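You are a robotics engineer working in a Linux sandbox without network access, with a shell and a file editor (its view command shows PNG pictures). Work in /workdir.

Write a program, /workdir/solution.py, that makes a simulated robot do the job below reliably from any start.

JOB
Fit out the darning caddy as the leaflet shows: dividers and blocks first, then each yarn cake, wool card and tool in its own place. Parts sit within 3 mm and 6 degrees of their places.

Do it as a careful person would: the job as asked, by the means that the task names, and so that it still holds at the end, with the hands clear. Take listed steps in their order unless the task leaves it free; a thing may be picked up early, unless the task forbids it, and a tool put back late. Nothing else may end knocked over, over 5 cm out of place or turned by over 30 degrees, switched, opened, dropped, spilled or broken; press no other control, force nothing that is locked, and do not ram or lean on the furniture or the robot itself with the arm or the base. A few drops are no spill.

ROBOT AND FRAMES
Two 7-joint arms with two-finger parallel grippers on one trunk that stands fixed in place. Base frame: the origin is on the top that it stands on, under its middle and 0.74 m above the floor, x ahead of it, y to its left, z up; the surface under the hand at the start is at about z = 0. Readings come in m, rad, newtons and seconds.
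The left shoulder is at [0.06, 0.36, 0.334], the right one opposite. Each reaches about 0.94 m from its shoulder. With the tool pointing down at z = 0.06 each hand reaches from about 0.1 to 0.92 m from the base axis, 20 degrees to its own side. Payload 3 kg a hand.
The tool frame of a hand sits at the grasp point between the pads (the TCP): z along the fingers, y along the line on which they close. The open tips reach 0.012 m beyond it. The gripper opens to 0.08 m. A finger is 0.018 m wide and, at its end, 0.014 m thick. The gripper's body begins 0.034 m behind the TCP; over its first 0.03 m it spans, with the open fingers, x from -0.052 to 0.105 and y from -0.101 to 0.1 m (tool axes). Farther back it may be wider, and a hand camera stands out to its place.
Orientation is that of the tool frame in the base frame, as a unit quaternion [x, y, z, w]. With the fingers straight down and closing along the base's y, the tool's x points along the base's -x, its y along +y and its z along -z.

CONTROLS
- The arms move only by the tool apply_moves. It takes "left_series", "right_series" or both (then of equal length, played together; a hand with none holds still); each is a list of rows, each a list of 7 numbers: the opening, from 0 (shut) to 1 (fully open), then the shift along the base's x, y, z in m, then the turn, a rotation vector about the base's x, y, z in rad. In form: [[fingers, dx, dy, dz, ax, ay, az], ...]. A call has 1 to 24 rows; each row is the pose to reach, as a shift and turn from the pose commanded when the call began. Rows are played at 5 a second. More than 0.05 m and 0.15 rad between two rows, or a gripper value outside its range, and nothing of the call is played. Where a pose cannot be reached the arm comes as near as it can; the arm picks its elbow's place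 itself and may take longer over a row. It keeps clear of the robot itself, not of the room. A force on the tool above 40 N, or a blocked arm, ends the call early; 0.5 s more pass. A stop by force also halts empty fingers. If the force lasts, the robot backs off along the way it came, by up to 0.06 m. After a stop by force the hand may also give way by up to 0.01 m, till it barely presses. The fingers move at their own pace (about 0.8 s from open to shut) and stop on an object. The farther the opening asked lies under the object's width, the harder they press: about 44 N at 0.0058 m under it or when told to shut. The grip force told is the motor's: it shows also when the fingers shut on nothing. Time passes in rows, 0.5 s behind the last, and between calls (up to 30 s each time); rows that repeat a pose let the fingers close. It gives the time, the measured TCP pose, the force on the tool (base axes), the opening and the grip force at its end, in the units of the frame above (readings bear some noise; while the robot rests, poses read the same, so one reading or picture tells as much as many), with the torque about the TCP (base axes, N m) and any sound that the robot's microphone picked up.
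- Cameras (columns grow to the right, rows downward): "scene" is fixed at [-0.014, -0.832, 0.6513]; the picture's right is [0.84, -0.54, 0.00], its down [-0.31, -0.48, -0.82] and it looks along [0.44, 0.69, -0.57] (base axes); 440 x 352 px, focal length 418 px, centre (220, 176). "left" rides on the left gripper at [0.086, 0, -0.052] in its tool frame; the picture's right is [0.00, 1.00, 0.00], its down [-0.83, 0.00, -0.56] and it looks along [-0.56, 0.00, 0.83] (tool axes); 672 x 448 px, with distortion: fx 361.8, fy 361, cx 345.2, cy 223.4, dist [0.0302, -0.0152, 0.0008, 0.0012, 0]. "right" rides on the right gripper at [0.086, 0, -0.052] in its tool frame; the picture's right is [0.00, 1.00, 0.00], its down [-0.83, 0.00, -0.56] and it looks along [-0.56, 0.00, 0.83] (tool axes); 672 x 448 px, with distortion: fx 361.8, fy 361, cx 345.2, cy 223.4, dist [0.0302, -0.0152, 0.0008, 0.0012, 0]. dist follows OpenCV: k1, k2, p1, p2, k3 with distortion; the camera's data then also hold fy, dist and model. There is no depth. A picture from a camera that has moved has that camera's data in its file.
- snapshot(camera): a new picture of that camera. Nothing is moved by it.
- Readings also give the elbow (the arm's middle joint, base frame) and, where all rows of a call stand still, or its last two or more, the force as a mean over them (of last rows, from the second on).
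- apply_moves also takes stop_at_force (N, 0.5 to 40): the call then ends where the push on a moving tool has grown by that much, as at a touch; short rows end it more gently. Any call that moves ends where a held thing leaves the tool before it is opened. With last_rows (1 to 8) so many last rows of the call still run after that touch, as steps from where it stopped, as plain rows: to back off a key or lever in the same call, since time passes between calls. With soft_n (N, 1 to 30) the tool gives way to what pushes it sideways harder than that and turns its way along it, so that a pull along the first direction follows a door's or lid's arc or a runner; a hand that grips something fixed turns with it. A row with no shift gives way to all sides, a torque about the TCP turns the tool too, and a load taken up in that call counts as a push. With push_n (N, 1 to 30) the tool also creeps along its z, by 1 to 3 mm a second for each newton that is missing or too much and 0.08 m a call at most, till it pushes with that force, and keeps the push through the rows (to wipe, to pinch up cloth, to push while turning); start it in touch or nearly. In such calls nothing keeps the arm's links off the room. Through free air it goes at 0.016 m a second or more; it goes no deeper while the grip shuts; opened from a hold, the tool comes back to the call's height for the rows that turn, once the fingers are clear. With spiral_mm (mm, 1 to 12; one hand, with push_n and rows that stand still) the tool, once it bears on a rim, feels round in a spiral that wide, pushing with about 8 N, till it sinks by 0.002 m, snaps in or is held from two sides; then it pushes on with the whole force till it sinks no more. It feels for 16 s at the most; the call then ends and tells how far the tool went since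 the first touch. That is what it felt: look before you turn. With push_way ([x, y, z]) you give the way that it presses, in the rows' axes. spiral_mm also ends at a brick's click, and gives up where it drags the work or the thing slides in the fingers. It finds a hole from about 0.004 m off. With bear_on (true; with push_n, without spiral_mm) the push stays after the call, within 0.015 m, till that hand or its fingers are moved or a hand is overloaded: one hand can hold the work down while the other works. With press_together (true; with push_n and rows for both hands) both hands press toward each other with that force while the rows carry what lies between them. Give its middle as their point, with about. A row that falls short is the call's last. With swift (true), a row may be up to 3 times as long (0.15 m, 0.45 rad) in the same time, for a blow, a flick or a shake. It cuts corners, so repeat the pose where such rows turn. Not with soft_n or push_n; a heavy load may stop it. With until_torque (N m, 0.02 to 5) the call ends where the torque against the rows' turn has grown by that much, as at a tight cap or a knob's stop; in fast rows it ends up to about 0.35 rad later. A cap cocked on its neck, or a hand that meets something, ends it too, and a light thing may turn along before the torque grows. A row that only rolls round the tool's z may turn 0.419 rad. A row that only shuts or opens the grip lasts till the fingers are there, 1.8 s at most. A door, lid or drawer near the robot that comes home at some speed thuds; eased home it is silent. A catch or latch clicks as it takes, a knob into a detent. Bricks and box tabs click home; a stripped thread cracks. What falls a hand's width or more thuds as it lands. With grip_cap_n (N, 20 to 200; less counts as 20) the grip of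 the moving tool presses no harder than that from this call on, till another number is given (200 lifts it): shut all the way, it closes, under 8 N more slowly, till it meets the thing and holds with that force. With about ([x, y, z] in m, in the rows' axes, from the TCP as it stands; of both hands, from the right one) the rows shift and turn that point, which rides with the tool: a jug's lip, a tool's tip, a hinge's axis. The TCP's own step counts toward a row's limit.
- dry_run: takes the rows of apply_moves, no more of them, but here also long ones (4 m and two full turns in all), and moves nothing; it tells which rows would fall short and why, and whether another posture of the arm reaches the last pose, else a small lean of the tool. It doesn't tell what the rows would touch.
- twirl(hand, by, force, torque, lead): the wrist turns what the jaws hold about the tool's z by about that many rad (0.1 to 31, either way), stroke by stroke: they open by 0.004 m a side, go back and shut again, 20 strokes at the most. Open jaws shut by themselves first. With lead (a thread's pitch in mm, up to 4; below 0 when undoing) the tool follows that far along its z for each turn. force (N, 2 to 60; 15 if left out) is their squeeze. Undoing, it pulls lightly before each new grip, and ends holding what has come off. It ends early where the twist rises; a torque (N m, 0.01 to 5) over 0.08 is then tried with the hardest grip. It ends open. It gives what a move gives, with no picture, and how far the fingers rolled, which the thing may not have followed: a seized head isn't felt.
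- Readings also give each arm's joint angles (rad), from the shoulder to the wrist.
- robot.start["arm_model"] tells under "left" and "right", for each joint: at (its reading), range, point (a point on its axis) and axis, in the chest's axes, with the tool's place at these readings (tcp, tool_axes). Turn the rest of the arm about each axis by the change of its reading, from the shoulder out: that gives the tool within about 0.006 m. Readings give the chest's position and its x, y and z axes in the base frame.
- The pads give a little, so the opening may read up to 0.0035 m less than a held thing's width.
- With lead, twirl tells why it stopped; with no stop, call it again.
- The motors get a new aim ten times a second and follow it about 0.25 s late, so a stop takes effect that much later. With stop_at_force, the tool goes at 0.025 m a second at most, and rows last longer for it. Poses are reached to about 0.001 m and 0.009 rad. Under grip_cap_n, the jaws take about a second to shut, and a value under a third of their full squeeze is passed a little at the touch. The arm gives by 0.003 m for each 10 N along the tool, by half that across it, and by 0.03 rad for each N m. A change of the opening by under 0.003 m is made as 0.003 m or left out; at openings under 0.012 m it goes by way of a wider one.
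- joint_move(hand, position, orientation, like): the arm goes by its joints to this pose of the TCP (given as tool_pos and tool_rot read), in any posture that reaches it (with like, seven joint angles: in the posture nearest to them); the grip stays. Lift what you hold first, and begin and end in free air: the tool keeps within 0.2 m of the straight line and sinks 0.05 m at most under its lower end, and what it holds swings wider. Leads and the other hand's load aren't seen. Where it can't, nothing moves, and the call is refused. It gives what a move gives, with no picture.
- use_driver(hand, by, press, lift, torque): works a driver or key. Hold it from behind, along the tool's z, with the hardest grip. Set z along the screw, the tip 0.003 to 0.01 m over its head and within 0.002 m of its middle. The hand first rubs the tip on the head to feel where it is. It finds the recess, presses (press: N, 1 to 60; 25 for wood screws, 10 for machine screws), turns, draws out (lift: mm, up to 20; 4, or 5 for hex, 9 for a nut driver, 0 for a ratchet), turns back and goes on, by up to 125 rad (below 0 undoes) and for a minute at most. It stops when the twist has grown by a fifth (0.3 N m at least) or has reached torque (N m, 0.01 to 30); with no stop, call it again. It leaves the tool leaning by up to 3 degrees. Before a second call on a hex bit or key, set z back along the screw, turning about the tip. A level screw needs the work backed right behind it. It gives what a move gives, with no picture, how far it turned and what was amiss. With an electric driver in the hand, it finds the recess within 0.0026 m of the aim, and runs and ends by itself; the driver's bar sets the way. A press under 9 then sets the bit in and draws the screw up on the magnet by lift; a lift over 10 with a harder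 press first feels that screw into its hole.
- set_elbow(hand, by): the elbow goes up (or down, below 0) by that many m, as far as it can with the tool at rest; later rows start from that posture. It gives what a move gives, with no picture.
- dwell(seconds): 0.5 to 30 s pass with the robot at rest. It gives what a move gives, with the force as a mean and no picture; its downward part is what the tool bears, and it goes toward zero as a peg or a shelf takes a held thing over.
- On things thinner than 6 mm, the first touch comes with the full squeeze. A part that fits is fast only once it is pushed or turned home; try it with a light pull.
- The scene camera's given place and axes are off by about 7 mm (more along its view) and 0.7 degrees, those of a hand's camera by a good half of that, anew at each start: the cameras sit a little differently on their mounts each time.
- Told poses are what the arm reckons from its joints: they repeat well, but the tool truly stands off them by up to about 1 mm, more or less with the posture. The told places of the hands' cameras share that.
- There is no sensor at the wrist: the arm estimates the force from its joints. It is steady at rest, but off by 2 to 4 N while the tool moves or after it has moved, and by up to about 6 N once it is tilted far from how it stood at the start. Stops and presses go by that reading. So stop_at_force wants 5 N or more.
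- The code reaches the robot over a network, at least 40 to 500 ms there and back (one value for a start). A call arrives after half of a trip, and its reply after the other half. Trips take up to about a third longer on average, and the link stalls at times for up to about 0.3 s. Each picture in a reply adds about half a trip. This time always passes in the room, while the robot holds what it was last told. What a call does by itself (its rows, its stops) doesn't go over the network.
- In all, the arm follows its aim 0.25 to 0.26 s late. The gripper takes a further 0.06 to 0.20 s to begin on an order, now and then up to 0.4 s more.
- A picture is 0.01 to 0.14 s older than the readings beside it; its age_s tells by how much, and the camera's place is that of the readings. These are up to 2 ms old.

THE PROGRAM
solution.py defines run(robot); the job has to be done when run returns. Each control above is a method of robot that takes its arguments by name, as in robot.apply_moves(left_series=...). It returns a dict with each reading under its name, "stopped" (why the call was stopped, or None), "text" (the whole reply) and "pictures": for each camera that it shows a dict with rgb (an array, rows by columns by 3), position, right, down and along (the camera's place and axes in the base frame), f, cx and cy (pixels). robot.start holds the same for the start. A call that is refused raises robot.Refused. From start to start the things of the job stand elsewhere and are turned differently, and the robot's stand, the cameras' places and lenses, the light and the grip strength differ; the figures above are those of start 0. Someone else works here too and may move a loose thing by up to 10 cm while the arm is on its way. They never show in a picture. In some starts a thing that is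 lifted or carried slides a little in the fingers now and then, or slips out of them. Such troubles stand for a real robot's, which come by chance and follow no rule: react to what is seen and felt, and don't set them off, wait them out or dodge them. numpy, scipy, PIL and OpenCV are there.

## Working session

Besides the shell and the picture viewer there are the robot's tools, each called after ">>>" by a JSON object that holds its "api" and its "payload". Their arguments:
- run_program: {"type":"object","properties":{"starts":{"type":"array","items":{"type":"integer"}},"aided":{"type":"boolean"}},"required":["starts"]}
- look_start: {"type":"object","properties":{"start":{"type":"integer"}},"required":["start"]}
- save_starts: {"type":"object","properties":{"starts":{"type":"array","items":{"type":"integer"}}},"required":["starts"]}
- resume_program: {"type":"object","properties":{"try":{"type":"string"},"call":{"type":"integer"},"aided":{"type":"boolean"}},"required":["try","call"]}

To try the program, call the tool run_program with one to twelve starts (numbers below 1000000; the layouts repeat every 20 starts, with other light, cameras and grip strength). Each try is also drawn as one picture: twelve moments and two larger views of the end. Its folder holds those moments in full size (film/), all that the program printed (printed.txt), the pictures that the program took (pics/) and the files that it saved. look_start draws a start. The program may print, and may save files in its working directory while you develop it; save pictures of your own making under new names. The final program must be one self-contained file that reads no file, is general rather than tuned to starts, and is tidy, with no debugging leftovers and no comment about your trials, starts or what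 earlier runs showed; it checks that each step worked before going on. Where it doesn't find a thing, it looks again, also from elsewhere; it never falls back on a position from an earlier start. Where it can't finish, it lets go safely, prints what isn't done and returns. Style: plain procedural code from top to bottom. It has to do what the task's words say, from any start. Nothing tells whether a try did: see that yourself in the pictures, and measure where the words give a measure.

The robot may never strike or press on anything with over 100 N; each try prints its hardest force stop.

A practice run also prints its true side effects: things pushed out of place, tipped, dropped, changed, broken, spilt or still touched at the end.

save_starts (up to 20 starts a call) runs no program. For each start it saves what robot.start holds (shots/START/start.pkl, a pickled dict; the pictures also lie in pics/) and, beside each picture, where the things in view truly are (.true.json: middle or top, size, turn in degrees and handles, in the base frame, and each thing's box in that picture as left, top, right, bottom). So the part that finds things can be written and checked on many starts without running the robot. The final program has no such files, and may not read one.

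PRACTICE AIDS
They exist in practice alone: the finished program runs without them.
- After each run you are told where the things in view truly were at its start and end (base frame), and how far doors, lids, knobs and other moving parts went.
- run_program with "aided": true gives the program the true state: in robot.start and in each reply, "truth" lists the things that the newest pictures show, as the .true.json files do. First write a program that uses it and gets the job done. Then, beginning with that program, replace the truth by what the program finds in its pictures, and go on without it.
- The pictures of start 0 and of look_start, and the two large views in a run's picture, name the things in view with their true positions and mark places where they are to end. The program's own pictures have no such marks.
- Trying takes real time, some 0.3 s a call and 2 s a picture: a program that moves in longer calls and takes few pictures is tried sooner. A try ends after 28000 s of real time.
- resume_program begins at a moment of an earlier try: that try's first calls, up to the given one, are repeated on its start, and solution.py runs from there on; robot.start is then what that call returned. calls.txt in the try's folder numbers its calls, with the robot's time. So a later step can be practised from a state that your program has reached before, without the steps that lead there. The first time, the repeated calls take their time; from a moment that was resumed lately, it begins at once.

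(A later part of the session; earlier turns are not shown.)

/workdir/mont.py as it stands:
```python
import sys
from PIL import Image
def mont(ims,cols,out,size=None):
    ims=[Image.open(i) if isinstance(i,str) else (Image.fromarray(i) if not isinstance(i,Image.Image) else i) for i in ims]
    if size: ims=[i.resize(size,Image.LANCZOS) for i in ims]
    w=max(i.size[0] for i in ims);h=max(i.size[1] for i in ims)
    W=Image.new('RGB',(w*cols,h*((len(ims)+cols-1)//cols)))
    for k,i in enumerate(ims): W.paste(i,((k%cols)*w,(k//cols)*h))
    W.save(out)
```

```bash
cd /workdir && wc -l src/*.py && cat drop.py && cat tr.py && cat lib.py && cat src/dev.py
```

```text
   84 src/dev.py
  298 src/p1_shapes.py
  516 src/p2_vision.py
  274 src/p3_motion.py
  198 src/p4_survey.py
  533 src/p5_job.py
 1903 total
_T["limit"] = 5
_D = {"done": set(), "rng": None}
_insert = insert
def insert(robot, name, plan):
    if _D["rng"] is None: _D["rng"] = np.random.default_rng(int(abs(HANDS["left"]["fix"][0, 3]) * 1e4))
    rng = _D["rng"]
    if name not in _D["done"] and rng.random() < _T.get("share", 0.6):
        side = plan["side"]; hand = HANDS[side]
        way = route(side, hand["aim"], raised(seat_of(name, plan["goal"]), 52) @ inverse(hand["grasp"]))
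        make_way(robot, side, way)
        k = int(rng.integers(2, 8)) if rng.random() < 0.6 else int(rng.integers(4, max(5, len(way) - 4)))
        _D["done"].add(name); _log("NOTE drop at row", k, "of", len(way), _r(way[k][:3, 3], 0))
        play(robot, side, way[:max(1, k - 1)])
        hand["fingers"] = min(80, hand["width"] + 8); hand["holds"] = None
        play(robot, side, way[max(1, k - 1):k + 3]); rest(robot); hand["fingers"] = 0
        raise RuntimeError(f"the {name} was dropped for a test")
    _D["done"].add(name)
    _insert(robot, name, plan)
import sys,re
"""short digest of traces"""
ALL='-a' in sys.argv
for run in [a for a in sys.argv[1:] if a!='-a']:
    L=open(f'runs/{run}/trace.txt').read().split('\n'); print('==',run)
    cur=None
    def flush():
        if cur:
            t=' '.join(cur['ev']); n=sum('/' in e and e[0] in '-0123456789' for e in cur['ev'])
            if ALL or n>6 or any(k in t for k in('!','W','<','REGR','STILL','[','(s','tilt','END')): print(cur['head'],'|',t)
    for l in L:
        m=re.match(r'\[(\d+) (\d+)s\] +(.*)',l)
        if not m: 
            if 'Error' in l and not l.startswith((' ','RuntimeError','KeyError: \'too')): print(l[:150])
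            continue
        n,t,s=m.groups()
        if s.startswith('PART'): flush(); cur={'head':f'{n} {s[5:]}','ev':[]}
        elif cur is None:
            if s.startswith('find') and ('False' in s or float(re.search(r'\] ([\d.]+) v',s).group(1))<0.36): print('  ',s[:90])
            if s.startswith(('PRINT','reply')): print('  ',s[:150])
        elif s.startswith('PLAN'):
            g=re.search(r'tilt ([\d.]+)\] (\w+) cost ([\d.]+).*drop (\d+) final (\w+).*pitch (\d+)',s).groups(); cur['ev'].append(f"{g[1][0].upper()} c{g[2]}"+(f" p{g[5]}" if g[5]!='0' else '')+(f" d{g[3]}" if g[3]!='0' else '')+(f" tilt{g[0]}" if float(g[0])>6 else '')+('' if g[4]=='True' else ' REGRASP'))
        elif s.startswith('meas'):
            g=re.search(r's=([\d.]+) dx=([-\d.]+) dy=\[([-\d.]+), ([-\d.]+)\] z=\[([-\d.]+), ([-\d.]+)\]',s).groups(); v=list(map(float,g))
            cur['ev'].append(f"{(v[4]+v[5])/2:.0f}/{max(abs(v[1]),abs(v[2]),abs(v[3])):.1f}"+(f"(s{v[0]})" if v[0]<0.25 else ''))
        elif s.startswith('wiggle'): cur['ev'].append('W')
        elif s.startswith('grasp'):
            g=re.search(r's=([\d.]+) moved (\[.*?\]) (\[.*?\])',s).groups(); a,b=eval(g[1]),eval(g[2])
            if max(map(abs,a))>4 or max(map(abs,b))>4 or float(g[0])<0.3: cur['ev'].append(f"G{a}{b}s{g[0]}".replace(' ',''))
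        elif s.startswith('still'):
            if 'False' in s or float(s.split('s=')[-1])<0.36: cur['ev'].append('STILL?'+s.split('s=')[-1])
        elif s.startswith('find'): cur['ev'].append('<'+s[5:80].split(' v ')[0]+'>')
        elif s.startswith('PRINT'): cur['ev'].append(f'\n   !{n} '+s[6:].split(': ')[-1]+'\n  ')
        elif s.startswith('reply') and 'dry_run' not in s and 'as much as was asked' not in s: cur['ev'].append(f'\n   [{n} '+s[18:170]+']\n  ')
        elif s.startswith(('END','NOTE')): cur['ev'].append(f'{n} {t}s {s[:100]}')
    flush()
import glob,pickle,time,sys
_src=''.join(open(f).read() for f in sorted(glob.glob('/workdir/src/p[0-9]_*.py')))
open('/workdir/_all.py','w').write(_src)
exec(compile(_src,'/workdir/_all.py','exec'))
from mont import mont
np.set_printoptions(precision=2,suppress=True,linewidth=200)
def tool_from(r,s):
    T=pose(1000*np.array(r[s+'_tool_pos']));T[:3,:3]=Rotation.from_quat(r[s+'_tool_rot']).as_matrix();return T
def init_hands(start):
    WORLD.clear();PLACED.clear()
    for s in('left','right'):
        T=tool_from(start,s)
        HANDS[s]=dict(tool=pose((0,0,2000)),opening=80,holds=None,fix=np.eye(4),gains=np.ones(3),mount=inverse(T)@told_camera(start['pictures'][s]))
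def draw(view,names,zoom=None,size=(672,448),pad=15):
    pts=[(n,seen_edges(view,n)) for n in names if n in WORLD];pts=[s['pixels'] for n,s in pts if s]
    im=np.clip(view['rgb'],0,255).astype(np.uint8)
    lo=np.zeros(2,int);hi=np.array(im.shape[1::-1])
    if zoom:
        z=[seen_edges(view,n) for n in zoom if n in WORLD];z=[s['pixels'] for s in z if s]
        if z:
            z=np.vstack(z);c=(z.min(0)+z.max(0))/2;h=np.ptp(z,axis=0)/2+pad;h=np.array(size)*max(h/size);h=h/max(1,max(2*h/hi))
            c=np.clip(c,h,hi-h);lo=np.maximum(c-h,0).astype(int);hi=(c+h).astype(int)
    c=im[lo[1]:hi[1],lo[0]:hi[0]];k=np.array(size)/c.shape[1::-1]
    im=cv2.resize(c,size,interpolation=cv2.INTER_CUBIC)
    for p in pts:
        for a in (p-lo+0.5)*k-0.5:
            cv2.circle(im,(int(round(a[0])),int(round(a[1]))),1 if k[0]>2.5 else 0,(0,255,0),-1)
    return im[::-1,::-1].copy()
def show(T): return f"[{T[0,3]:.1f} {T[1,3]:.1f} {T[2,3]:.1f} yaw {bearing(T[:3,0]):.2f} tilt {angle_between(T[:3,2],UP):.1f}]"
def load(f):
    L=pickle.load(open(f,'rb'));init_hands(L[-1][2]);W,H,E=pickle.load(open('/workdir/keep.pkl','rb'))[f]
    WORLD.update(W);HANDS.update(H)
    V=[(n,make_view(h,s['pictures'][h])) for n,h,s in L if h]
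    for (n,v),e in zip(V,E): v['error']=e
    return L,V
def plane_pic(view,origin,u,w,size,res):
    """picture in the plane origin+u*col*res+w*row*res"""
    P=np.vstack([np.column_stack([np.array(u)*res,np.array(w)*res,origin]),[0,0,1]])
    H=view['lens']@inverse(camera_of(view))[:3]@P
    return np.clip(cv2.warpPerspective(view['rgb'],H,size,flags=cv2.INTER_CUBIC|cv2.WARP_INVERSE_MAP),0,255).astype(np.uint8)
def stream(run):
    f=open(f'/workdir/runs/{run}/views.pkl','rb');V={};M=[]
    while True:
        try: o=pickle.load(f)
        except Exception: break
        if 'jpg' in o: V[o['id']]=o
        else: M.append(o)
    return V,M
def setstate(s):
    WORLD.clear();WORLD.update(s['WORLD']);HANDS.clear();HANDS.update({k:dict(v) for k,v in s['HANDS'].items()});PLACED[:]=s['PLACED']
def unpack(o,err=None):
    return {**o,'rgb':cv2.imdecode(o['jpg'],1).astype(np.float32),'colours':{},'error':np.eye(4) if err is None else err}
def at_mark(V,M,vid):
    m=next(m for m in M if m['ids'] and vid in m['ids']);setstate(m)
    return m,[unpack(V[i],m['errors'].get(i)) for i in m['ids']]


# ================= development wrapper
import pickle as _pk, time as _time, traceback as _tb, os as _os
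_T = {"t": 0, "n": 0, "f": open("trace.txt", "w"), "views": [], "last": None, "v": 0}
def _log(*a):
    print(f"[{_T['n']} {_T['t']:.0f}s]", *a, file=_T["f"], flush=True)
def _show(T): return f"[{T[0,3]:.1f} {T[1,3]:.1f} {T[2,3]:.1f} yaw {bearing(T[:3,0]):.1f} tilt {angle_between(T[:3,2],UP):.1f}]"
def _r(a, n=1): return np.round(np.asarray(a, float), n).tolist()
class _Robot:
    def __init__(s, r): s._r = r; s.start = r.start; s.Refused = r.Refused
    def __getattr__(s, k):
        f = getattr(s._r, k)
        def g(**kw):
            r = f(**kw); _T["n"] += 1
            if "t" in r: _T["t"] = r["t"]
            ex = " | ".join(l for l in r["text"].split("\n") if not l.startswith(("left_", "right_", "chest", "t:", "left joints", "right joints")) and "so far" not in l)
            if k != "snapshot" and ex.strip() and (k != "dry_run" or "fall short" in ex): _log("  reply", k, ex[:260])
            if "truth" in r: _T["truth"] = r["truth"]
            return r
        return g
def _wrap(name, before=None, after=None):
    f = globals()[name]
    def g(*a, **k):
        if before: before(*a, **k)
        r = f(*a, **k)
        if after: after(r, *a, **k)
        return r
    globals()[name] = g
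def _state():
    return dict(MISSES=list(MISSES), WORLD=dict(WORLD), HANDS={s: dict(h) for s, h in HANDS.items()}, PLACED=list(PLACED))
_take_view = take_view
def take_view(robot, side):
    v = _take_view(robot, side); v["id"] = _T["v"]; _T["v"] += 1; v["call"] = _T["n"]; _T["views"].append(v)
    for old in _T["views"][:-30]: old["colours"].clear(); old.pop("field", None)
    _T["views"] = _T["views"][-30:]
    _pk.dump({**{k: v[k] for k in ("side", "lens", "told", "hands", "id", "call")}, "jpg": cv2.imencode(".jpg", v["rgb"].round().astype(np.uint8), [1, 98, cv2.IMWRITE_JPEG_SAMPLING_FACTOR, cv2.IMWRITE_JPEG_SAMPLING_FACTOR_444])[1], "before": _state()}, _T["vf"])
    return v
def _mark(tag, ids=None):
    vs = [v for v in _T["views"] if ids is None or v["id"] in ids]
    _pk.dump({"tag": tag, "ids": ids, "errors": {v["id"]: v["error"] for v in vs}, "call": _T["n"], **_state()}, _T["vf"]); _T["vf"].flush()
_T["vf"] = open("views.pkl", "wb")
def _a_measure(r, robot, side, name, *a, **k):
    o = foot_offsets(name); h = HANDS[side]; ids = [_T["v"] - 2, _T["v"] - 1]
    _log(f"  meas v{ids[0]} s={r:.2f} dx={o[:,0].mean():.2f} dy={_r(o[[0,3],1],2)} z={_r(o[[0,3],2])} tilt={tilt_of(name):.1f} F={_r(h['force'])} lag={_r(h['tool'][:3,3]-h['aim'][:3,3])} op={h['opening']:.1f} cad={_r(WORLD['caddy'][:3,3])},{bearing(WORLD['caddy'][:3,0]):.2f}" + (f" gr={_r(inverse(h['grasp'])[:3,3])}" if h["holds"] else ""))
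    _mark("measure " + name, ids)
_wrap("measure", after=_a_measure)
_wrap("choose_plan", after=lambda p, robot, name: _log("PLAN", name, _show(WORLD[name]), p["side"], f"cost {p['cost']:.1f} open {p['opening']} rel {p['release']} drop {p['drop']} final {p['final']} grip {_r(p['grip'][:3,3])} pitch {angle_between(p['grip'][:3,2],-UP):.0f} take {_r(polar(p['side'], steadied(name) @ p['grip']),0)} leave {_r(polar(p['side'], p['goal'] @ p['grip']),0)}"))
_wrap("find", after=lambda r, views, name, *a, **k: _log("  find", name, bool(r), _show(WORLD[name]) if r else "", f"{support(views, name):.2f}" if r else "", "v", views[0].get("id") if views else None, len(views)))
_wrap("still_there", after=lambda r, view, name: (_log("  still", name, r, _show(WORLD[name]), f"v{view['id']} s={support([view], name):.2f}"), _mark("still " + name, [view["id"]])))
_wrap("survey", after=lambda r, robot: (_mark("survey"), _log("fix", [_r([*h["fix"][:3, 3], *turn_of(h["fix"])], 2) for h in HANDS.values()], _show(WORLD["caddy"]))))
_wrap("take", after=lambda r, robot, name, plan: _log("  took op", HANDS[plan["side"]]["opening"]))
_wrap("wiggle", before=lambda robot, side, name, size: _log("  wiggle", size))
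_wrap("sink", after=lambda r, robot, side, name, height: _log("  sunk", r, height, _r(foot_offsets(name)[:, 2].mean()), "F", _r(HANDS[side]["force"])))
_wrap("rim_height", after=lambda r, name: _log("  rim", r))
_wrap("post_watcher", after=lambda r, robot, view, name: _log("  watcher", _r(HANDS[OTHER[view["side"]]]["tool"][:3, 3], 0), _r(polar(OTHER[view["side"]], HANDS[OTHER[view["side"]]]["tool"])[3:], 0)))
_wrap("fit_part", before=lambda robot, name: (_pk.dump(_state(), open(f"state_{_T['n']}.pkl", "wb")), _log("PART", name)), after=lambda r, robot, name: _log("DONE" if r else "FAILED", name, f"cpu {_time.process_time():.0f}"))
_settle = settle
def settle(views, name, plays):
    f = WORLD[name]; _settle(views, name, plays); d = inverse(f) @ WORLD[name]
    if plays == SLIDING_PLAYS: _log(f"  grasp v{views[0]['id']} s={support(views, name):.2f} moved {_r(d[:3,3])} {_r(turn_of(d))}")
    if len(views) == 1: _mark("grasp " + name, [views[0]["id"]])
_print = print
def print(*a, **k):
    if "file" not in k:
        _log("PRINT", *a)
        if str(a[0]).startswith("Trouble"):
            key = a[0].split(":")[0]; _T[key] = _T.get(key, 0) + 1
            if _T[key] >= _T.get("limit", 4): raise KeyError("too many troubles")
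    _print(*a, **k)
_run = run
def run(robot):
    try:
        _run(_Robot(robot))
    except Exception:
        _log(_tb.format_exc()); _print(_tb.format_exc()[-300:])
    _mark("end"); _log("END cpu", _time.process_time())

def _truth_near(name):
    ts = [t for t in _T.get("truth", []) if isinstance(t, dict) and KIND[name].split()[-1] in t["name"].replace("hook", "tool").replace("pick", "tool")]
    if not ts or name not in WORLD: return ""
    t = min(ts, key=lambda t: length(1000 * np.array(t["centre"]) - middle_of(name)))
    return f"truth d={_r(1000 * np.array(t['centre']) - middle_of(name), 0)} tilt {t['tilt']}"
_wrap("look_again", after=lambda r, robot, name: (_log("NOTE", name, r, _r(middle_of(name), 0) if r else "", f"tilt {tilt_of(name):.0f}" if r else "", _truth_near(name)), _pk.dump(_state(), open(f"state_{_T['n']}.pkl", "wb"))))
```

```bash
cd /workdir && cat src/p1_shapes.py src/p2_vision.py
```

```text
"""Fit out the darning caddy as its leaflet shows.

The parts are found by fitting their shapes to the pictures of the two hand cameras. One hand
carries a part while the other watches it from the side, and each part is checked in its place
before the next is fetched. Lengths are in mm, angles in degrees, poses are 4 x 4 matrices.
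"""
import itertools

import cv2
import numpy as np
from scipy import ndimage
from scipy.spatial.transform import Rotation


# ---------------------------------------------------------------- poses

def pose(shift=(0, 0, 0), turn=(0, 0, 0)):
    """The pose with this shift and this rotation vector."""
    result = np.eye(4)
    result[:3, :3] = cv2.Rodrigues(np.radians(np.array(turn, float)))[0]
    result[:3, 3] = shift
    return result


def spun(angle):
    return pose(turn=(0, 0, angle))


def raised(frame, height):
    return pose((0, 0, height)) @ frame


def turned(frame, turn, pivot):
    """The pose after a turn about a point, both given in the base frame."""
    return pose(pivot, turn) @ pose(-np.asarray(pivot)) @ frame


def inverse(frame):
    return np.linalg.inv(frame)


def carry(frame, points):
    return np.asarray(points, float) @ frame[:3, :3].T + frame[:3, 3]


def turn_of(frame):
    return Rotation.from_matrix(frame[:3, :3]).as_rotvec(degrees=True)


def length(vector):
    return np.linalg.norm(vector, axis=-1)


def unit(vector):
    return vector / np.maximum(length(vector), 1e-9)[..., None]


def angle_between(first, second):
    return np.degrees(np.arccos(np.clip(unit(first) @ unit(second), -1, 1)))


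def bearing(vector):
    return np.degrees(np.arctan2(vector[1], vector[0]))


def heading(angle):
    return np.array([np.cos(np.radians(angle)), np.sin(np.radians(angle)), 0.0])


def wrapped(angle):
    return (angle + 180) % 360 - 180


def spaced(low, high, step):
    """Evenly spread values that keep half a step away from both ends."""
    count = max(1, int(round((high - low) / step)))
    return low + (np.arange(count) + 0.5) * (high - low) / count


def lattice(*axes):
    return np.stack(np.meshgrid(*axes, indexing="ij"), -1).reshape(-1, len(axes)).astype(float)


# ---------------------------------------------------------------- shapes
# A shape holds samples of its edges and of its skin, and the solids that hide what is behind
# them. An edge sample is a row of: point, direction, the normals of its two faces, the widths
# of these faces, and whether it shows only as an outline.

UP = np.array([0.0, 0.0, 1.0])


def box(x, y, z):
    """The low and high corner of a box; a single number stands for the span from -it to it."""
    return np.array([(-span, span) if np.isscalar(span) else span for span in (x, y, z)], float).T


def within(points, boxes):
    result = np.zeros(len(points), bool)
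    for low, high in boxes:
        inside = np.flatnonzero((points[:, 2] > low[2]) & (points[:, 2] < high[2]))
        for axis in (1, 0):
            inside = inside[(points[inside, axis] > low[axis]) & (points[inside, axis] < high[axis])]
        result[inside] = True
    return result


def edge_rows(points, along, normal1, normal2, width1, width2, outline_only):
    rows = np.empty((len(points), 15))
    rows[:, 0:3], rows[:, 3:6], rows[:, 6:9], rows[:, 9:12] = points, along, normal1, normal2
    rows[:, 12], rows[:, 13], rows[:, 14] = width1, width2, outline_only
    return rows


def box_skin(boxes, step):
    """Points and normals on the faces of boxes."""
    rows = []
    for corners, axis, side in itertools.product(boxes, range(3), (0, 1)):
        points = lattice(*[[corners[side, i]] if i == axis else spaced(*corners[:, i], step)
                           for i in range(3)])
        normals = np.tile(np.eye(3)[axis] * (2 * side - 1), (len(points), 1))
        rows.append(np.hstack([points, normals]))
    return np.vstack(rows)


def sawn_shape(boxes, cuts=(), holes=(), step=3.0):
    """A shape made of boxes, less the cuts, with round holes (x, y, z, radius) in its top."""
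    def solid(points):
        return within(points, boxes) & ~within(points, cuts)

    edges = []
    for corners, axis in itertools.product([*boxes, *cuts], range(3)):
        points = lattice(*[spaced(*corners[:, i], step) + 0.01 if i == axis else corners[:, i]
                           for i in range(3)])
        along, first, second = np.roll(np.eye(3), -axis, axis=0)
        quarters = [(a * first, b * second) for a in (-1, 1) for b in (-1, 1)]
        filled = [solid(points + 0.1 * (a + b)) for a, b in quarters]
        for (a, b), full in zip(quarters, filled):
            found = points[full & (np.sum(filled, axis=0) == 1)]
            widths = [np.cumprod([solid(found + 0.1 * inward + (reach - 0.5) * across)
                                  & ~solid(found - 0.1 * inward + (reach - 0.5) * across)
                                  for reach in range(1, 25)], axis=0).sum(axis=0)
                      for inward, across in ((a, b), (b, a))]
            edges.append(edge_rows(found, along, -a, -b, *widths, False))
    skin = box_skin(boxes, step)
    skin = skin[~solid(skin[:, :3] + 0.1 * skin[:, 3:]) & solid(skin[:, :3] - 0.1 * skin[:, 3:])]
    for x, y, z, radius in holes:
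        outward = np.array([heading(angle) for angle in spaced(0, 360, 115 / radius)])
        edges.append(edge_rows((x, y, z) + radius * outward, np.cross(UP, outward), UP, -outward,
                               6, 20, False))
        skin = skin[length(skin[:, :3] - (x, y, z)) > radius]
    solids = [(corners.mean(axis=0), np.ptp(corners, axis=0) / 2, False) for corners in boxes]
    return finished_shape(np.vstack(edges), skin, solids)


def lathe_shape(profile, cylinders, step=3.0):
    """A round shape from its profile (radius, z), listed from the foot's middle to the top's."""
    profile = np.array(profile, float)
    runs = np.diff(profile, axis=0)
    slopes = unit(runs)

    def swept(angles, radial, axial):
        return np.array([radial * heading(angle) + axial * UP for angle in angles])

    edges, skin = [], []
    facets = np.arange(0, 360, 7.5)
    for start, run, (dr, dz) in zip(profile, runs, slopes):
        for share in spaced(0, 1, step / length(run)):
            radius, z = start + share * run
            ring = spaced(0, 360, np.degrees(step / max(radius, 2)))
            skin.append(np.hstack([swept(ring, radius, z), swept(ring, dz, -dr)]))
            if abs(dz) > 0.01:
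                edges.append(edge_rows(swept(facets, radius, z), swept(facets, dr, dz),
                                       swept(facets - 3.75, dz, -dr), swept(facets + 3.75, dz, -dr),
                                       20, 20, True))
    for (radius, z), (dr1, dz1), (dr2, dz2) in zip(profile[1:], slopes, slopes[1:]):
        if dr1 * dz2 - dz1 * dr2 > 0.15:
            ring = spaced(0, 360, np.degrees(min(step, radius / 4) / radius))
            edges.append(edge_rows(swept(ring, radius, z), swept(ring + 90, 1, 0),
                                   swept(ring, dz1, -dr1), swept(ring, dz2, -dr2), 20, 20, True))
    solids = [(UP * (low + high) / 2, np.array([radius, radius, (high - low) / 2]), True)
              for radius, low, high in cylinders]
    return finished_shape(np.vstack(edges), np.vstack(skin), solids)


def finished_shape(edges, skin, solids):
    cloud = np.vstack([skin[:, :3], edges[edges[:, 14] == 0, :3]])
    ends = np.array([middle + sign * half for middle, half, _ in solids for sign in (-1, 1)])
    middle = (ends.min(axis=0) + ends.max(axis=0)) / 2
    return {"edges": edges, "skin": skin, "solids": solids, "cloud": cloud, "middle": middle,
            "half": np.ptp(ends, axis=0) / 2}


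# ---------------------------------------------------------------- the kit
# Each shape has its origin in the middle of its foot. The caddy's x points from its label to
# its back; dividers and cards have their faces across y.

BOARD_TOP = 9.0
CADDY_FLOOR, CADDY_RIM, BLOCK_TOP = 8.0, 38.0, 44.0
HOLE_DEPTH, SLOT_DEPTH = 26.0, 20.0
HOLES = {"gold": (14, 13), "red": (14, -13), "purple": (-14, 13), "white": (-14, -13)}
SLOTS = {"green": 19, "pink": 0, "blue": -19}

SHAPES = {
    "board": sawn_shape([box(178.5, 447.5, (0, BOARD_TOP))], step=8),
    "leaflet": sawn_shape([box((0, 323), 210, (-3, 0))], step=8),
    "basket": sawn_shape([box(139.5, 128.5, (0, 70))], step=8),
    "caddy": sawn_shape(
        [box(72, 98, (0, CADDY_FLOOR))]
        + [box(x, 98, (CADDY_FLOOR, CADDY_RIM)) for x in ((-72, -62), (62, 72))]
        + [box(62, y, (CADDY_FLOOR, CADDY_RIM)) for y in ((-98, -88), (88, 98))],
        [box(2.6, y, (CADDY_FLOOR, CADDY_RIM)) for y in ((-92, -88), (88, 92))]
        + [box(x, (y - 2.6, y + 2.6), (CADDY_FLOOR, CADDY_RIM))
           for x in ((-66, -62), (62, 66)) for y in (-30, 30)]),
    "rack": sawn_shape([box(52, 55, (0, 16))]),
    "card stand": sawn_shape([box(26, 95, (0, 26))]),
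    "tool stand": sawn_shape([box(26, 90, (0, 26))]),
    "long divider": sawn_shape([box(91.5, 2, (0, 30)), box(20, 2, (30, 52))],
                               [box((x - 2.6, x + 2.6), 2, (15, 30)) for x in (-30, 30)], step=2.5),
    "short divider": sawn_shape([box(65.5, 2, (0, 30)), box(12.5, 2, (30, 50))],
                                [box(2.6, 2, (0, 15))], step=2.5),
    "slotted block": sawn_shape([box(29, 27, (0, BLOCK_TOP))],
                                [box((x - 2.25, x + 2.25), 22.8, (BLOCK_TOP - SLOT_DEPTH, BLOCK_TOP))
                                 for x in SLOTS.values()], step=2.5),
    "drilled block": sawn_shape([box(29, 27, (0, BLOCK_TOP))],
                                holes=[(x, y, BLOCK_TOP, 8.55 if colour == "gold" else 6.5)
                                       for colour, (x, y) in HOLES.items()], step=2.5),
    "cake": lathe_shape([(0, 0), (22.5, 0), (24.5, 4), (24.5, 44), (22.5, 48), (0, 48)],
                        [(24.5, 0, 48)]),
    "mushroom": lathe_shape([(0, 0), (10, 0.3), (18, 2.3), (23, 5), (25, 8), (24.5, 10.5), (21.5, 13), (12, 17),
                             (8.2, 23), (7.5, 35), (7.9, 48), (9.6, 68), (9.4, 75), (7, 81.5), (3.5, 84), (0, 84)],
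                            [(20, 0, 4), (25, 4, 13), (8.5, 13, 84)]),
    "card": sawn_shape([box(22, 1.5, (0, 62)), box(20, 3.3, (24, 48))], step=2),
    "tool": lathe_shape([(0, 0), (4.2, 0), (6, 3.5), (6, 56), (5, 62), (3, 66), (0, 66)],
                        [(6, 0, 64), (1.5, 64, 90)], step=2),
    "needle case": lathe_shape([(0, 0), (6.1, 0), (7.9, 3.5), (7.9, 48), (8.2, 50), (8.2, 70),
                                (6.5, 73), (0, 73)], [(8, 0, 73)], step=2),
}
SHAPES["tool"]["cloud"] = np.vstack([SHAPES["tool"]["cloud"], lattice([-1.5, 1.5], [-1.5, 1.5], range(66, 91, 3))])

# The leaflet's steps: name, kind, colour, what takes the part, and its pose in that.
STEPS = [
    ("long divider", "long divider", "wood", "caddy", pose((0, 0, CADDY_FLOOR), (0, 0, 90))),
    ("left short divider", "short divider", "wood", "caddy", pose((0, 30, CADDY_FLOOR))),
    ("right short divider", "short divider", "wood", "caddy", pose((0, -30, CADDY_FLOOR))),
    ("slotted block", "slotted block", "wood", "caddy", pose((-32, 60, CADDY_FLOOR))),
    ("drilled block", "drilled block", "wood", "caddy", pose((-32, -60, CADDY_FLOOR))),
    *[(f"{colour} cake", "cake", colour, "caddy", pose((32, y, CADDY_FLOOR)))
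      for colour, y in (("teal", 0), ("red", -60), ("yellow", 60))],
    ("mushroom", "mushroom", "orange", "caddy", pose((-32, 0, CADDY_FLOOR))),
    *[(f"{colour} card", "card", colour, "slotted block", pose((x, 0, BLOCK_TOP - SLOT_DEPTH), (0, 0, 90)))
      for colour, x in SLOTS.items()],
    *[(name, kind, colour, "drilled block", pose((*HOLES[colour], BLOCK_TOP - HOLE_DEPTH)))
      for name, kind, colour in (("latch hook", "tool", "white"), ("crochet hook", "tool", "purple"),
                                 ("loom pick", "tool", "red"), ("needle case", "needle case", "gold"))],
]
FIXTURES = [("board", "board", "dark"), ("leaflet", "leaflet", "white"), ("basket", "basket", "canvas"),
            ("caddy", "caddy", "wood"), ("rack", "rack", "wood"), ("card stand", "card stand", "wood"),
            ("tool stand", "tool stand", "wood")]
STANDS = ("rack", "card stand", "tool stand")
ROUND = ("cake", "mushroom", "tool", "needle case")
FLAT = ("long divider", "short divider", "card")
IN_STANDS = (*FLAT, "tool", "needle case")
KIND = {entry[0]: entry[1] for entry in FIXTURES + STEPS}
COLOUR = {entry[0]: entry[2] for entry in FIXTURES + STEPS}
SEAT = {step[0]: step[3:] for step in STEPS}

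WORLD = {}      # name -> pose of each thing that has been found
HANDS = {}      # "left" and "right" -> what is known of that hand
PLACED = []     # the parts that have been seen in their places
MISSES = []     # the plans that did not work out


def shape_of(name):
    return SHAPES[KIND[name]]


def middle_of(name):
    return carry(WORLD[name], shape_of(name)["middle"])


def homes_of(name):
    """The stands in which a part may wait."""
    return [home for home in STANDS
            if KIND[name] in IN_STANDS and home in WORLD and (home == "rack") == ("divider" in name)]


def holder_of(name):
    return next((side for side, hand in HANDS.items() if hand["holds"] == name), None)


def hand_boxes(opening):
    """Fingers, body, camera and wrist in the tool frame."""
    boxes = [box(19, 101, (-60, -34)), box(32, 101, (-105, -60)), box((-53, -19), 16, (-88, -42)),
             box((62, 106), 18, (-76, -34)), box((19, 80), 8, (-102, -60)), box(58, 58, (-270, -105))]
    for side in (-1, 1):
        for x, y, z in ((9, (0, 14), (-6, 12)), (10, (7, 19), (-14, -6)), (11, (11, 25), (-34, -14))):
            boxes.append(box(x, sorted(side * (opening / 2 + np.array(y))), z))
    return boxes


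# ---------------------------------------------------------------- pictures

# For each colour: its hue and how far that may stray, the span of its saturation, and its least chroma.
HUES = {"wood": (31, 14, 0.18, 2, 0.05), "canvas": (43, 7, 0.15, 2, 0.05), "orange": (28, 7, 0.7, 2, 0.28),
        "yellow": (46, 6, 0.52, 2, 0.13), "gold": (39, 6, 0.66, 2, 0.2), "red": (1, 14, 0.54, 2, 0.09),
        "pink": (338, 33, 0.2, 0.64, 0.07), "purple": (283, 28, 0.35, 2, 0.07), "blue": (217, 15, 0.38, 2, 0.09),
        "teal": (179, 18, 0.42, 2, 0.05), "green": (108, 42, 0.33, 2, 0.07), "shaded pink": (345, 15, 0.3, 2, 0.04)}
RANDOM = np.random.default_rng(0)


def told_camera(picture):
    frame = pose(1000 * np.array(picture["position"]))
    axes = np.column_stack([picture["right"], picture["down"], picture["along"]])
    frame[:3, :3] = Rotation.from_matrix(axes).as_matrix()
    return frame


def make_view(side, picture):
    """A picture freed of its distortion, with its camera and the hands that may be in its way."""
    lens = np.array([[picture["f"], 0, picture["cx"]], [0, picture["fy"], picture["cy"]], [0, 0, 1]])
    rgb = picture["rgb"].astype(np.float32)
    maps = cv2.initUndistortRectifyMap(lens, np.array(picture["dist"]), None, lens, rgb.shape[1::-1],
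< truncated lines 323-533 >
...0))
                evidence = edge_evidence(*edge_profiles(view, rider, seen, reach)[1:]) * seen["weight"][:, None]
                evidence = ndimage.gaussian_filter1d(evidence, max(1, spread / 3), axis=1)
                evidence[:, [0, -1]] = 0
                tables.append((levers, reach, evidence))
        if not tables:
            return
        best = np.zeros((1, 6))
        for _ in range(9):
            jumps = RANDOM.normal(size=(250, 6)) * (RANDOM.random((250, 6)) < 0.45)
            jumps *= play * share * RANDOM.choice((0.15, 0.4, 1, 1.5), (250, 1))
            trials = np.vstack([best, RANDOM.choice(best, 250) + jumps])
            merit = sum(evidence[np.arange(len(evidence)),
                                 np.clip(2 * (trials @ levers.T + reach) + 0.5, 0, 4 * reach).astype(int)].sum(axis=1)
                        for levers, reach, evidence in tables)
            merit = merit * np.exp(-0.02 * np.sum(((total + trials) / play) ** 2, axis=1))
            best = trials[np.argsort(-merit)[:15]]
        nudge(name, frame, best[0])
        total += best[0]


def fit(views, plays, exact=("left", "right"), reaches=(4, 3, 2, 2), calibrate=False):
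    """Fit the poses of things, each within its play, and the small errors of the views together.

    The views of the sides named as exact stay as they are. Calibrating also fits the cameras' mounts.
    """
    views_play = (0.4, 0.4, 0.4, 0.07, 0.07, 0.07) if calibrate else (1, 1, 1, 0.15, 0.15, 0.15)
    sigmas = {**plays, **{index: views_play for index, view in enumerate(views) if view["side"] not in exact},
              **{view["side"]: (4, 4, 4, 0.5, 0.5, 0.5) for view in views if calibrate}}
    columns = {key: slice(6 * index, 6 * index + 6) for index, key in enumerate(sigmas)}
    stiffness = 6 / np.concatenate(list(sigmas.values())) ** 2
    frames = {name: frame_of(name) for name in plays}
    names = dict.fromkeys(rider for name in plays for rider in with_riders(name))
    total = np.zeros(len(stiffness))
    for key in columns.keys() - plays.keys():
        error = HANDS[key]["fix"] if key in HANDS else views[key]["error"]
        total[columns[key]] = *error[:3, 3], *turn_of(error)
    riders = {name: with_riders(name) for name in plays}
    for reach in reaches:
        rows, offsets, trusts = [np.zeros((0, len(total)))], [[]], [[]]
        for (index, view), name in itertools.product(enumerate(views), names):
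            seen = seen_edges(view, name)
            if seen:
                row = np.zeros((len(seen["points"]), len(total)))
                for key in columns.keys() & {index, view["side"]}:
                    row[:, columns[key]] = -leverage(seen, camera_of(view))
                for key in plays:
                    if name in riders[key]:
                        row[:, columns[key]] = leverage(seen, frames[key])
                offset, trust = edge_offsets(view, name, seen, reach)
                rows, offsets, trusts = rows + [row], offsets + [offset], trusts + [trust]
        rows, offsets, trusts = np.vstack(rows), np.concatenate(offsets), np.concatenate(trusts)
        change = np.zeros(len(total))
        for tolerance in np.geomspace(reach / 2, max(0.45, reach / 7), 6):
            weighted = rows.T * (trusts / (1 + ((offsets - rows @ change) / tolerance) ** 2))
            change = np.linalg.solve(weighted @ rows + np.diag(stiffness), weighted @ offsets - stiffness * total)
        total += change
        for key, span in columns.items():
            step = pose(*change[span].reshape(2, 3))
            if key in plays:
                nudge(key, frames[key], change[span])
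            elif key in HANDS:
                HANDS[key]["fix"] = HANDS[key]["fix"] @ step
            else:
                views[key]["error"] = views[key]["error"] @ step


def blame_view(view, name, known):
    """Put down to the view how a thing seems to have moved, and go back to what was known of the world."""
    camera = camera_of(view)
    view["error"] = view["error"] @ inverse(camera) @ known[name] @ inverse(WORLD[name]) @ camera
    WORLD.update(known)


def seen_skin(view, name):
    """The pixels at which a view should show the surface of a thing."""
    skin = shape_of(name)["skin"]
    skin = skin[::1 + len(skin) // 500]
    eye, points = camera_of(view)[:3, 3], carry(WORLD[name], skin[:, :3])
    pixels, depth = project(view, points)
    facing = np.sum(unit(eye - points) * (skin[:, 3:] @ WORLD[name][:3, :3].T), axis=1) > 0.3
    keep = np.flatnonzero(facing & framed(view, pixels) & (depth > 40))
    return pixels[keep[in_sight(eye, points[keep], name, view["hands"])]]


def balance_colours(views, side):
    """Take out a camera's colour cast, going by the paper of the leaflet."""
    views = [view for view in views if view["side"] == side]
    colours = np.vstack([np.zeros((0, 3))] + [sample(view["rgb"], pixels[None])[0] for view in views
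                                              for pixels in [seen_skin(view, "leaflet")] if len(pixels)])
    colours = colours[(colours.max(axis=1) < 250) & (colours.min(axis=1) > 0.65 * colours.max(axis=1) + 10)]
    if len(colours) > 15:
        HANDS[side]["gains"] = 1 / np.median(colours / colours.mean(axis=1, keepdims=True), axis=0)
    for view in views:
        view["colours"].clear()


def support(views, name):
    """How well the views bear out a thing in its pose, from 0 to 1."""
    edges, skin = [np.zeros(8)], [np.zeros(2)]
    for view in views:
        seen, pixels = seen_edges(view, name), seen_skin(view, name)
        if seen and len(pixels):
            evidence = edge_evidence(*edge_profiles(view, name, seen, 3)[1:])[:, 4:9].max(axis=1)
            edges.append(evidence if COLOUR[name] == "wood" else evidence[seen["outline"]])
            skin.append(sample(colour_map(view, COLOUR[name]), pixels[None])[0])
    return np.concatenate(edges).mean() * min(1, 1.3 * np.concatenate(skin).mean())


# ---------------------------------------------------------------- searching

CELL = 3.0      # mm for each pixel of the maps that are searched
SURE = 0.25     # the support from which a thing counts as seen


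def edge_field(view):
    """Edge strength with twice the edge's direction in the base frame as its phase, and where it counts."""
    if "field" not in view:
        slope = cv2.Sobel(view["rgb"], -1, 1, 0, scale=0.125) + 1j * cv2.Sobel(view["rgb"], -1, 0, 1, scale=0.125)
        field = np.sum(slope ** 2, axis=2)
        camera = camera_of(view)
        field = np.conj(field) * np.exp(2j * np.radians(bearing(camera[:3, 0]))) / (np.abs(field) + 60)
        free = np.ones(field.shape, np.float32)
        for frame, half, _ in view["hands"]:
            pixels, depth = project(view, carry(frame, half * lattice(*[(-1, 1)] * 3)))
            if depth.min() > 10:
                cv2.fillConvexPoly(free, cv2.convexHull(pixels.astype(np.int32)), 0)
        field = cv2.GaussianBlur(np.dstack([field.real, field.imag]).astype(np.float32), (0, 0), 2)
        view["field"] = np.dstack([field * free[..., None], free])
    return view["field"]


def level_map(views, colour, corner, size, height):
    """Edges and colour that the views show, on average, in a level plane."""
    total = np.zeros((*size, 4), np.float32)
    plane = np.array([[0, CELL, corner[0]], [CELL, 0, corner[1]], [0, 0, height], [0, 0, 1]])
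    for view in views:
        field = edge_field(view)
        image = np.dstack([field, colour_map(view, colour) * field[..., 2]])
        total += cv2.warpPerspective(image, view["lens"] @ inverse(camera_of(view))[:3] @ plane,
                                     tuple(size[::-1]), flags=cv2.INTER_LINEAR | cv2.WARP_INVERSE_MAP)
    total /= np.maximum(total[..., 2:3], 1)
    return [np.ascontiguousarray(total[..., index]) for index in (0, 1, 3)]


def likely_poses(views, name, rests, middle, span, count):
    """The poses near a point in which a thing, resting in one of the given ways, matches best."""
    shape = shape_of(name)
    rim = int(length(shape["half"]) / CELL) + 4
    inner = (2 * np.asarray(span) / CELL).astype(int) + 1
    corner, levels = np.asarray(middle)[:2] - span, {}

    def window(point):
        level = round(point[2] / 4)
        if level not in levels:
            levels[level] = level_map(views, COLOUR[name], corner - rim * CELL, inner + 2 * rim, 4 * level)
        x, y = np.rint(point[:2] / CELL).astype(int) + rim
        return [image[x:x + inner[0], y:y + inner[1]] for image in levels[level]]

    best, chosen = np.full(inner, -1.0), np.zeros(inner, int)
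    for index, rest in enumerate(rests):
        edges, skin = shape["edges"], shape["skin"]
        rises = edges[:, 6:12].reshape(-1, 2, 3) @ rest[2, :3]
        edges = edges[(rises.max(axis=1) > 0.05) & ((rises.min(axis=1) < 0.05) | (edges[:, 14] == 0))
                      & (carry(rest, edges[:, :3])[:, 2] < 130)]
        skin = skin[(skin[:, 3:] @ rest[2, :3] > -0.1) & (carry(rest, skin[:, :3])[:, 2] < 130)]
        edges, skin = (rows[RANDOM.permutation(len(rows))[:most]] for rows, most in ((edges, 140), (skin, 50)))
        lines, fill = np.zeros(inner, np.float32), np.zeros(inner, np.float32)
        for point, along in zip(carry(rest, edges[:, :3]), edges[:, 3:6] @ rest[:3, :3].T):
            real, imaginary, _ = window(point)
            lines -= np.float32(along[0] ** 2 - along[1] ** 2) * real + np.float32(2 * along[0] * along[1]) * imaginary
        for point in carry(rest, skin[:, :3]):
            fill += window(point)[2]
        merit = (lines / len(edges) + 0.03) * fill / len(skin)
        if COLOUR[name] != "wood":
            radius = length(carry(rest, shape["cloud"])[:, :2]).max() + 2 * CELL
            ring = [window(carry(rest, shape["middle"]) + radius * heading(angle))[2] for angle in range(0, 360, 30)]
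            merit += 0.3 * (fill / len(skin) - np.mean(ring, axis=0))
        chosen[merit > best] = index
        best = np.maximum(best, merit)
    peaks = np.argwhere((best == ndimage.maximum_filter(best, 7)) & (best > max(0.02, 0.3 * best.max())))
    peaks = peaks[np.argsort(-best[tuple(peaks.T)])]
    poses = (pose((*(corner + CELL * peak), 0)) @ rests[chosen[tuple(peak)]] for peak in peaks)
    return list(itertools.islice((frame for frame in poses if plausible(name, frame)), count))


def plausible(name, frame):
    """The upper half of a thing lies in no other thing, and a slim part stands only where something holds it."""
    if homes_of(name) and frame[2, 2] > 0.9:
        props = [solid for prop in (*homes_of(name), SEAT[name][0]) if prop in WORLD for solid in solids_of(prop)]
        if distances(frame[None, :3, 3], props)[0] > 3:
            return False
        asides = [carry(inverse(WORLD[home]), frame[:3, 3]) for home in homes_of(name) if home != "rack"]
        if any(5 < abs(x) < 30 and abs(y) < 96 for x, y, _ in asides):
            return False
    points = carry(frame, shape_of(name)["cloud"][::5])
    points = points[points[:, 2] >= np.median(points[:, 2])]
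    rooms = [solids_of(other) if name in SEAT else [(WORLD[other] @ pose(shape["middle"]), shape["half"], False)]
             for other in WORLD if other not in (name, "board") for shape in [shape_of(other)]]
    return name == "board" or not any(np.mean(distances(points, solids) < 0.5) > 0.2 for solids in rooms)


def distances(points, solids):
    """From each point to the nearest of the solids; below 0 inside."""
    result = np.full(points.shape[:-1], 1e3)
    for frame, half, is_round in solids:
        local = np.abs((points - frame[:3, 3]) @ frame[:3, :3])
        if is_round:
            local[..., 0], local[..., 1] = length(local[..., :2]), 0
        beyond = local - half
        result = np.minimum(result, length(np.maximum(beyond, 0)) + np.minimum(beyond.max(axis=-1), 0))
    return result


def resting(name, tilts, floors, yaws=None):
    """The poses over the origin in which a thing lies on a floor, tipped by one of the tilts."""
    shape, rests = shape_of(name), []
    for tilt, floor in itertools.product(tilts, floors):
        tipped = pose(turn=tilt) @ pose(-shape["middle"])
        tipped = raised(tipped, floor - carry(tipped, shape["cloud"])[:, 2].min())
        step = np.clip(300 / length(carry(tipped, shape["cloud"])[:, :2]).max(), 3, 15)
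        if KIND[name] in ROUND and not any(tilt):
            turns = [0]
        else:
            turns = np.arange(0, 360, step) if any(tilt) else np.arange(-90, 90, step)
        rests += [spun(yaw) @ tipped for yaw in (turns if yaws is None else yaws)]
    return rests


def refine(views, name, play):
    rough_fit(views, name, play)
    fit(views, {name: play})
    return support(views, name)


def polish(views, name, play):
    """Refine a pose again and again while its support grows; gives that support."""
    score, gain = support(views, name) * plausible(name, WORLD[name]), 1
    while gain > 0.015:
        known = dict(WORLD)
        gain = refine(views, name, play) * plausible(name, WORLD[name]) - score
        if gain < 0:
            WORLD.update(known)
        score += max(gain, 0)
    return score


def best_of(views, name, frames, play):
    """Refine each of the poses, polish the few best, and keep the very best; gives its support."""
    for method, count in ((refine, 3), (polish, 1)):
        results = []
        for frame in frames:
            WORLD[name] = frame
            results.append((method(views, name, play) * plausible(name, WORLD[name]), WORLD[name]))
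        results.sort(key=lambda result: -result[0])
        frames = [frame for score, frame in results[:count] if score >= 0.7 * results[0][0]]
    score, WORLD[name] = results[0]
    return score


def locate(views, name, families, middle, span, play, least):
    """Search round a point for a thing that rests in one of the families of poses.

    Gives its support; if that is under the least asked for, it gives 0 and the world model stays as it was.
    """
    before = {rider: WORLD.pop(rider) for rider in with_riders(name) if rider in WORLD}
    placed, PLACED[:] = PLACED[:], [part for part in PLACED if part not in before]
    frames = [frame for rests in families for frame in likely_poses(views, name, rests, middle, span, 3)]
    frames += [before[name]] if name in before and name in SEAT else []
    score = best_of(views, name, frames, play) if frames else 0
    if score and KIND[name] in ("drilled block", "cake"):
        turns = [turned(WORLD[name], yaw * UP, middle_of(name)) for yaw in (0, 90, 180, 270)]
        score = best_of(views, name, turns, np.multiply(play, 0.6))
    found, PLACED[:] = WORLD.pop(name, None), placed
    WORLD.update(before)
    if score < least:
        return 0
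    if name == "caddy" and name in before and found[:3, 0] @ before[name][:3, 0] < 0:
        found = found @ spun(180)
    WORLD.update({rider: found @ inverse(before[name]) @ frame for rider, frame in before.items()})
    WORLD[name] = found
    return score
```

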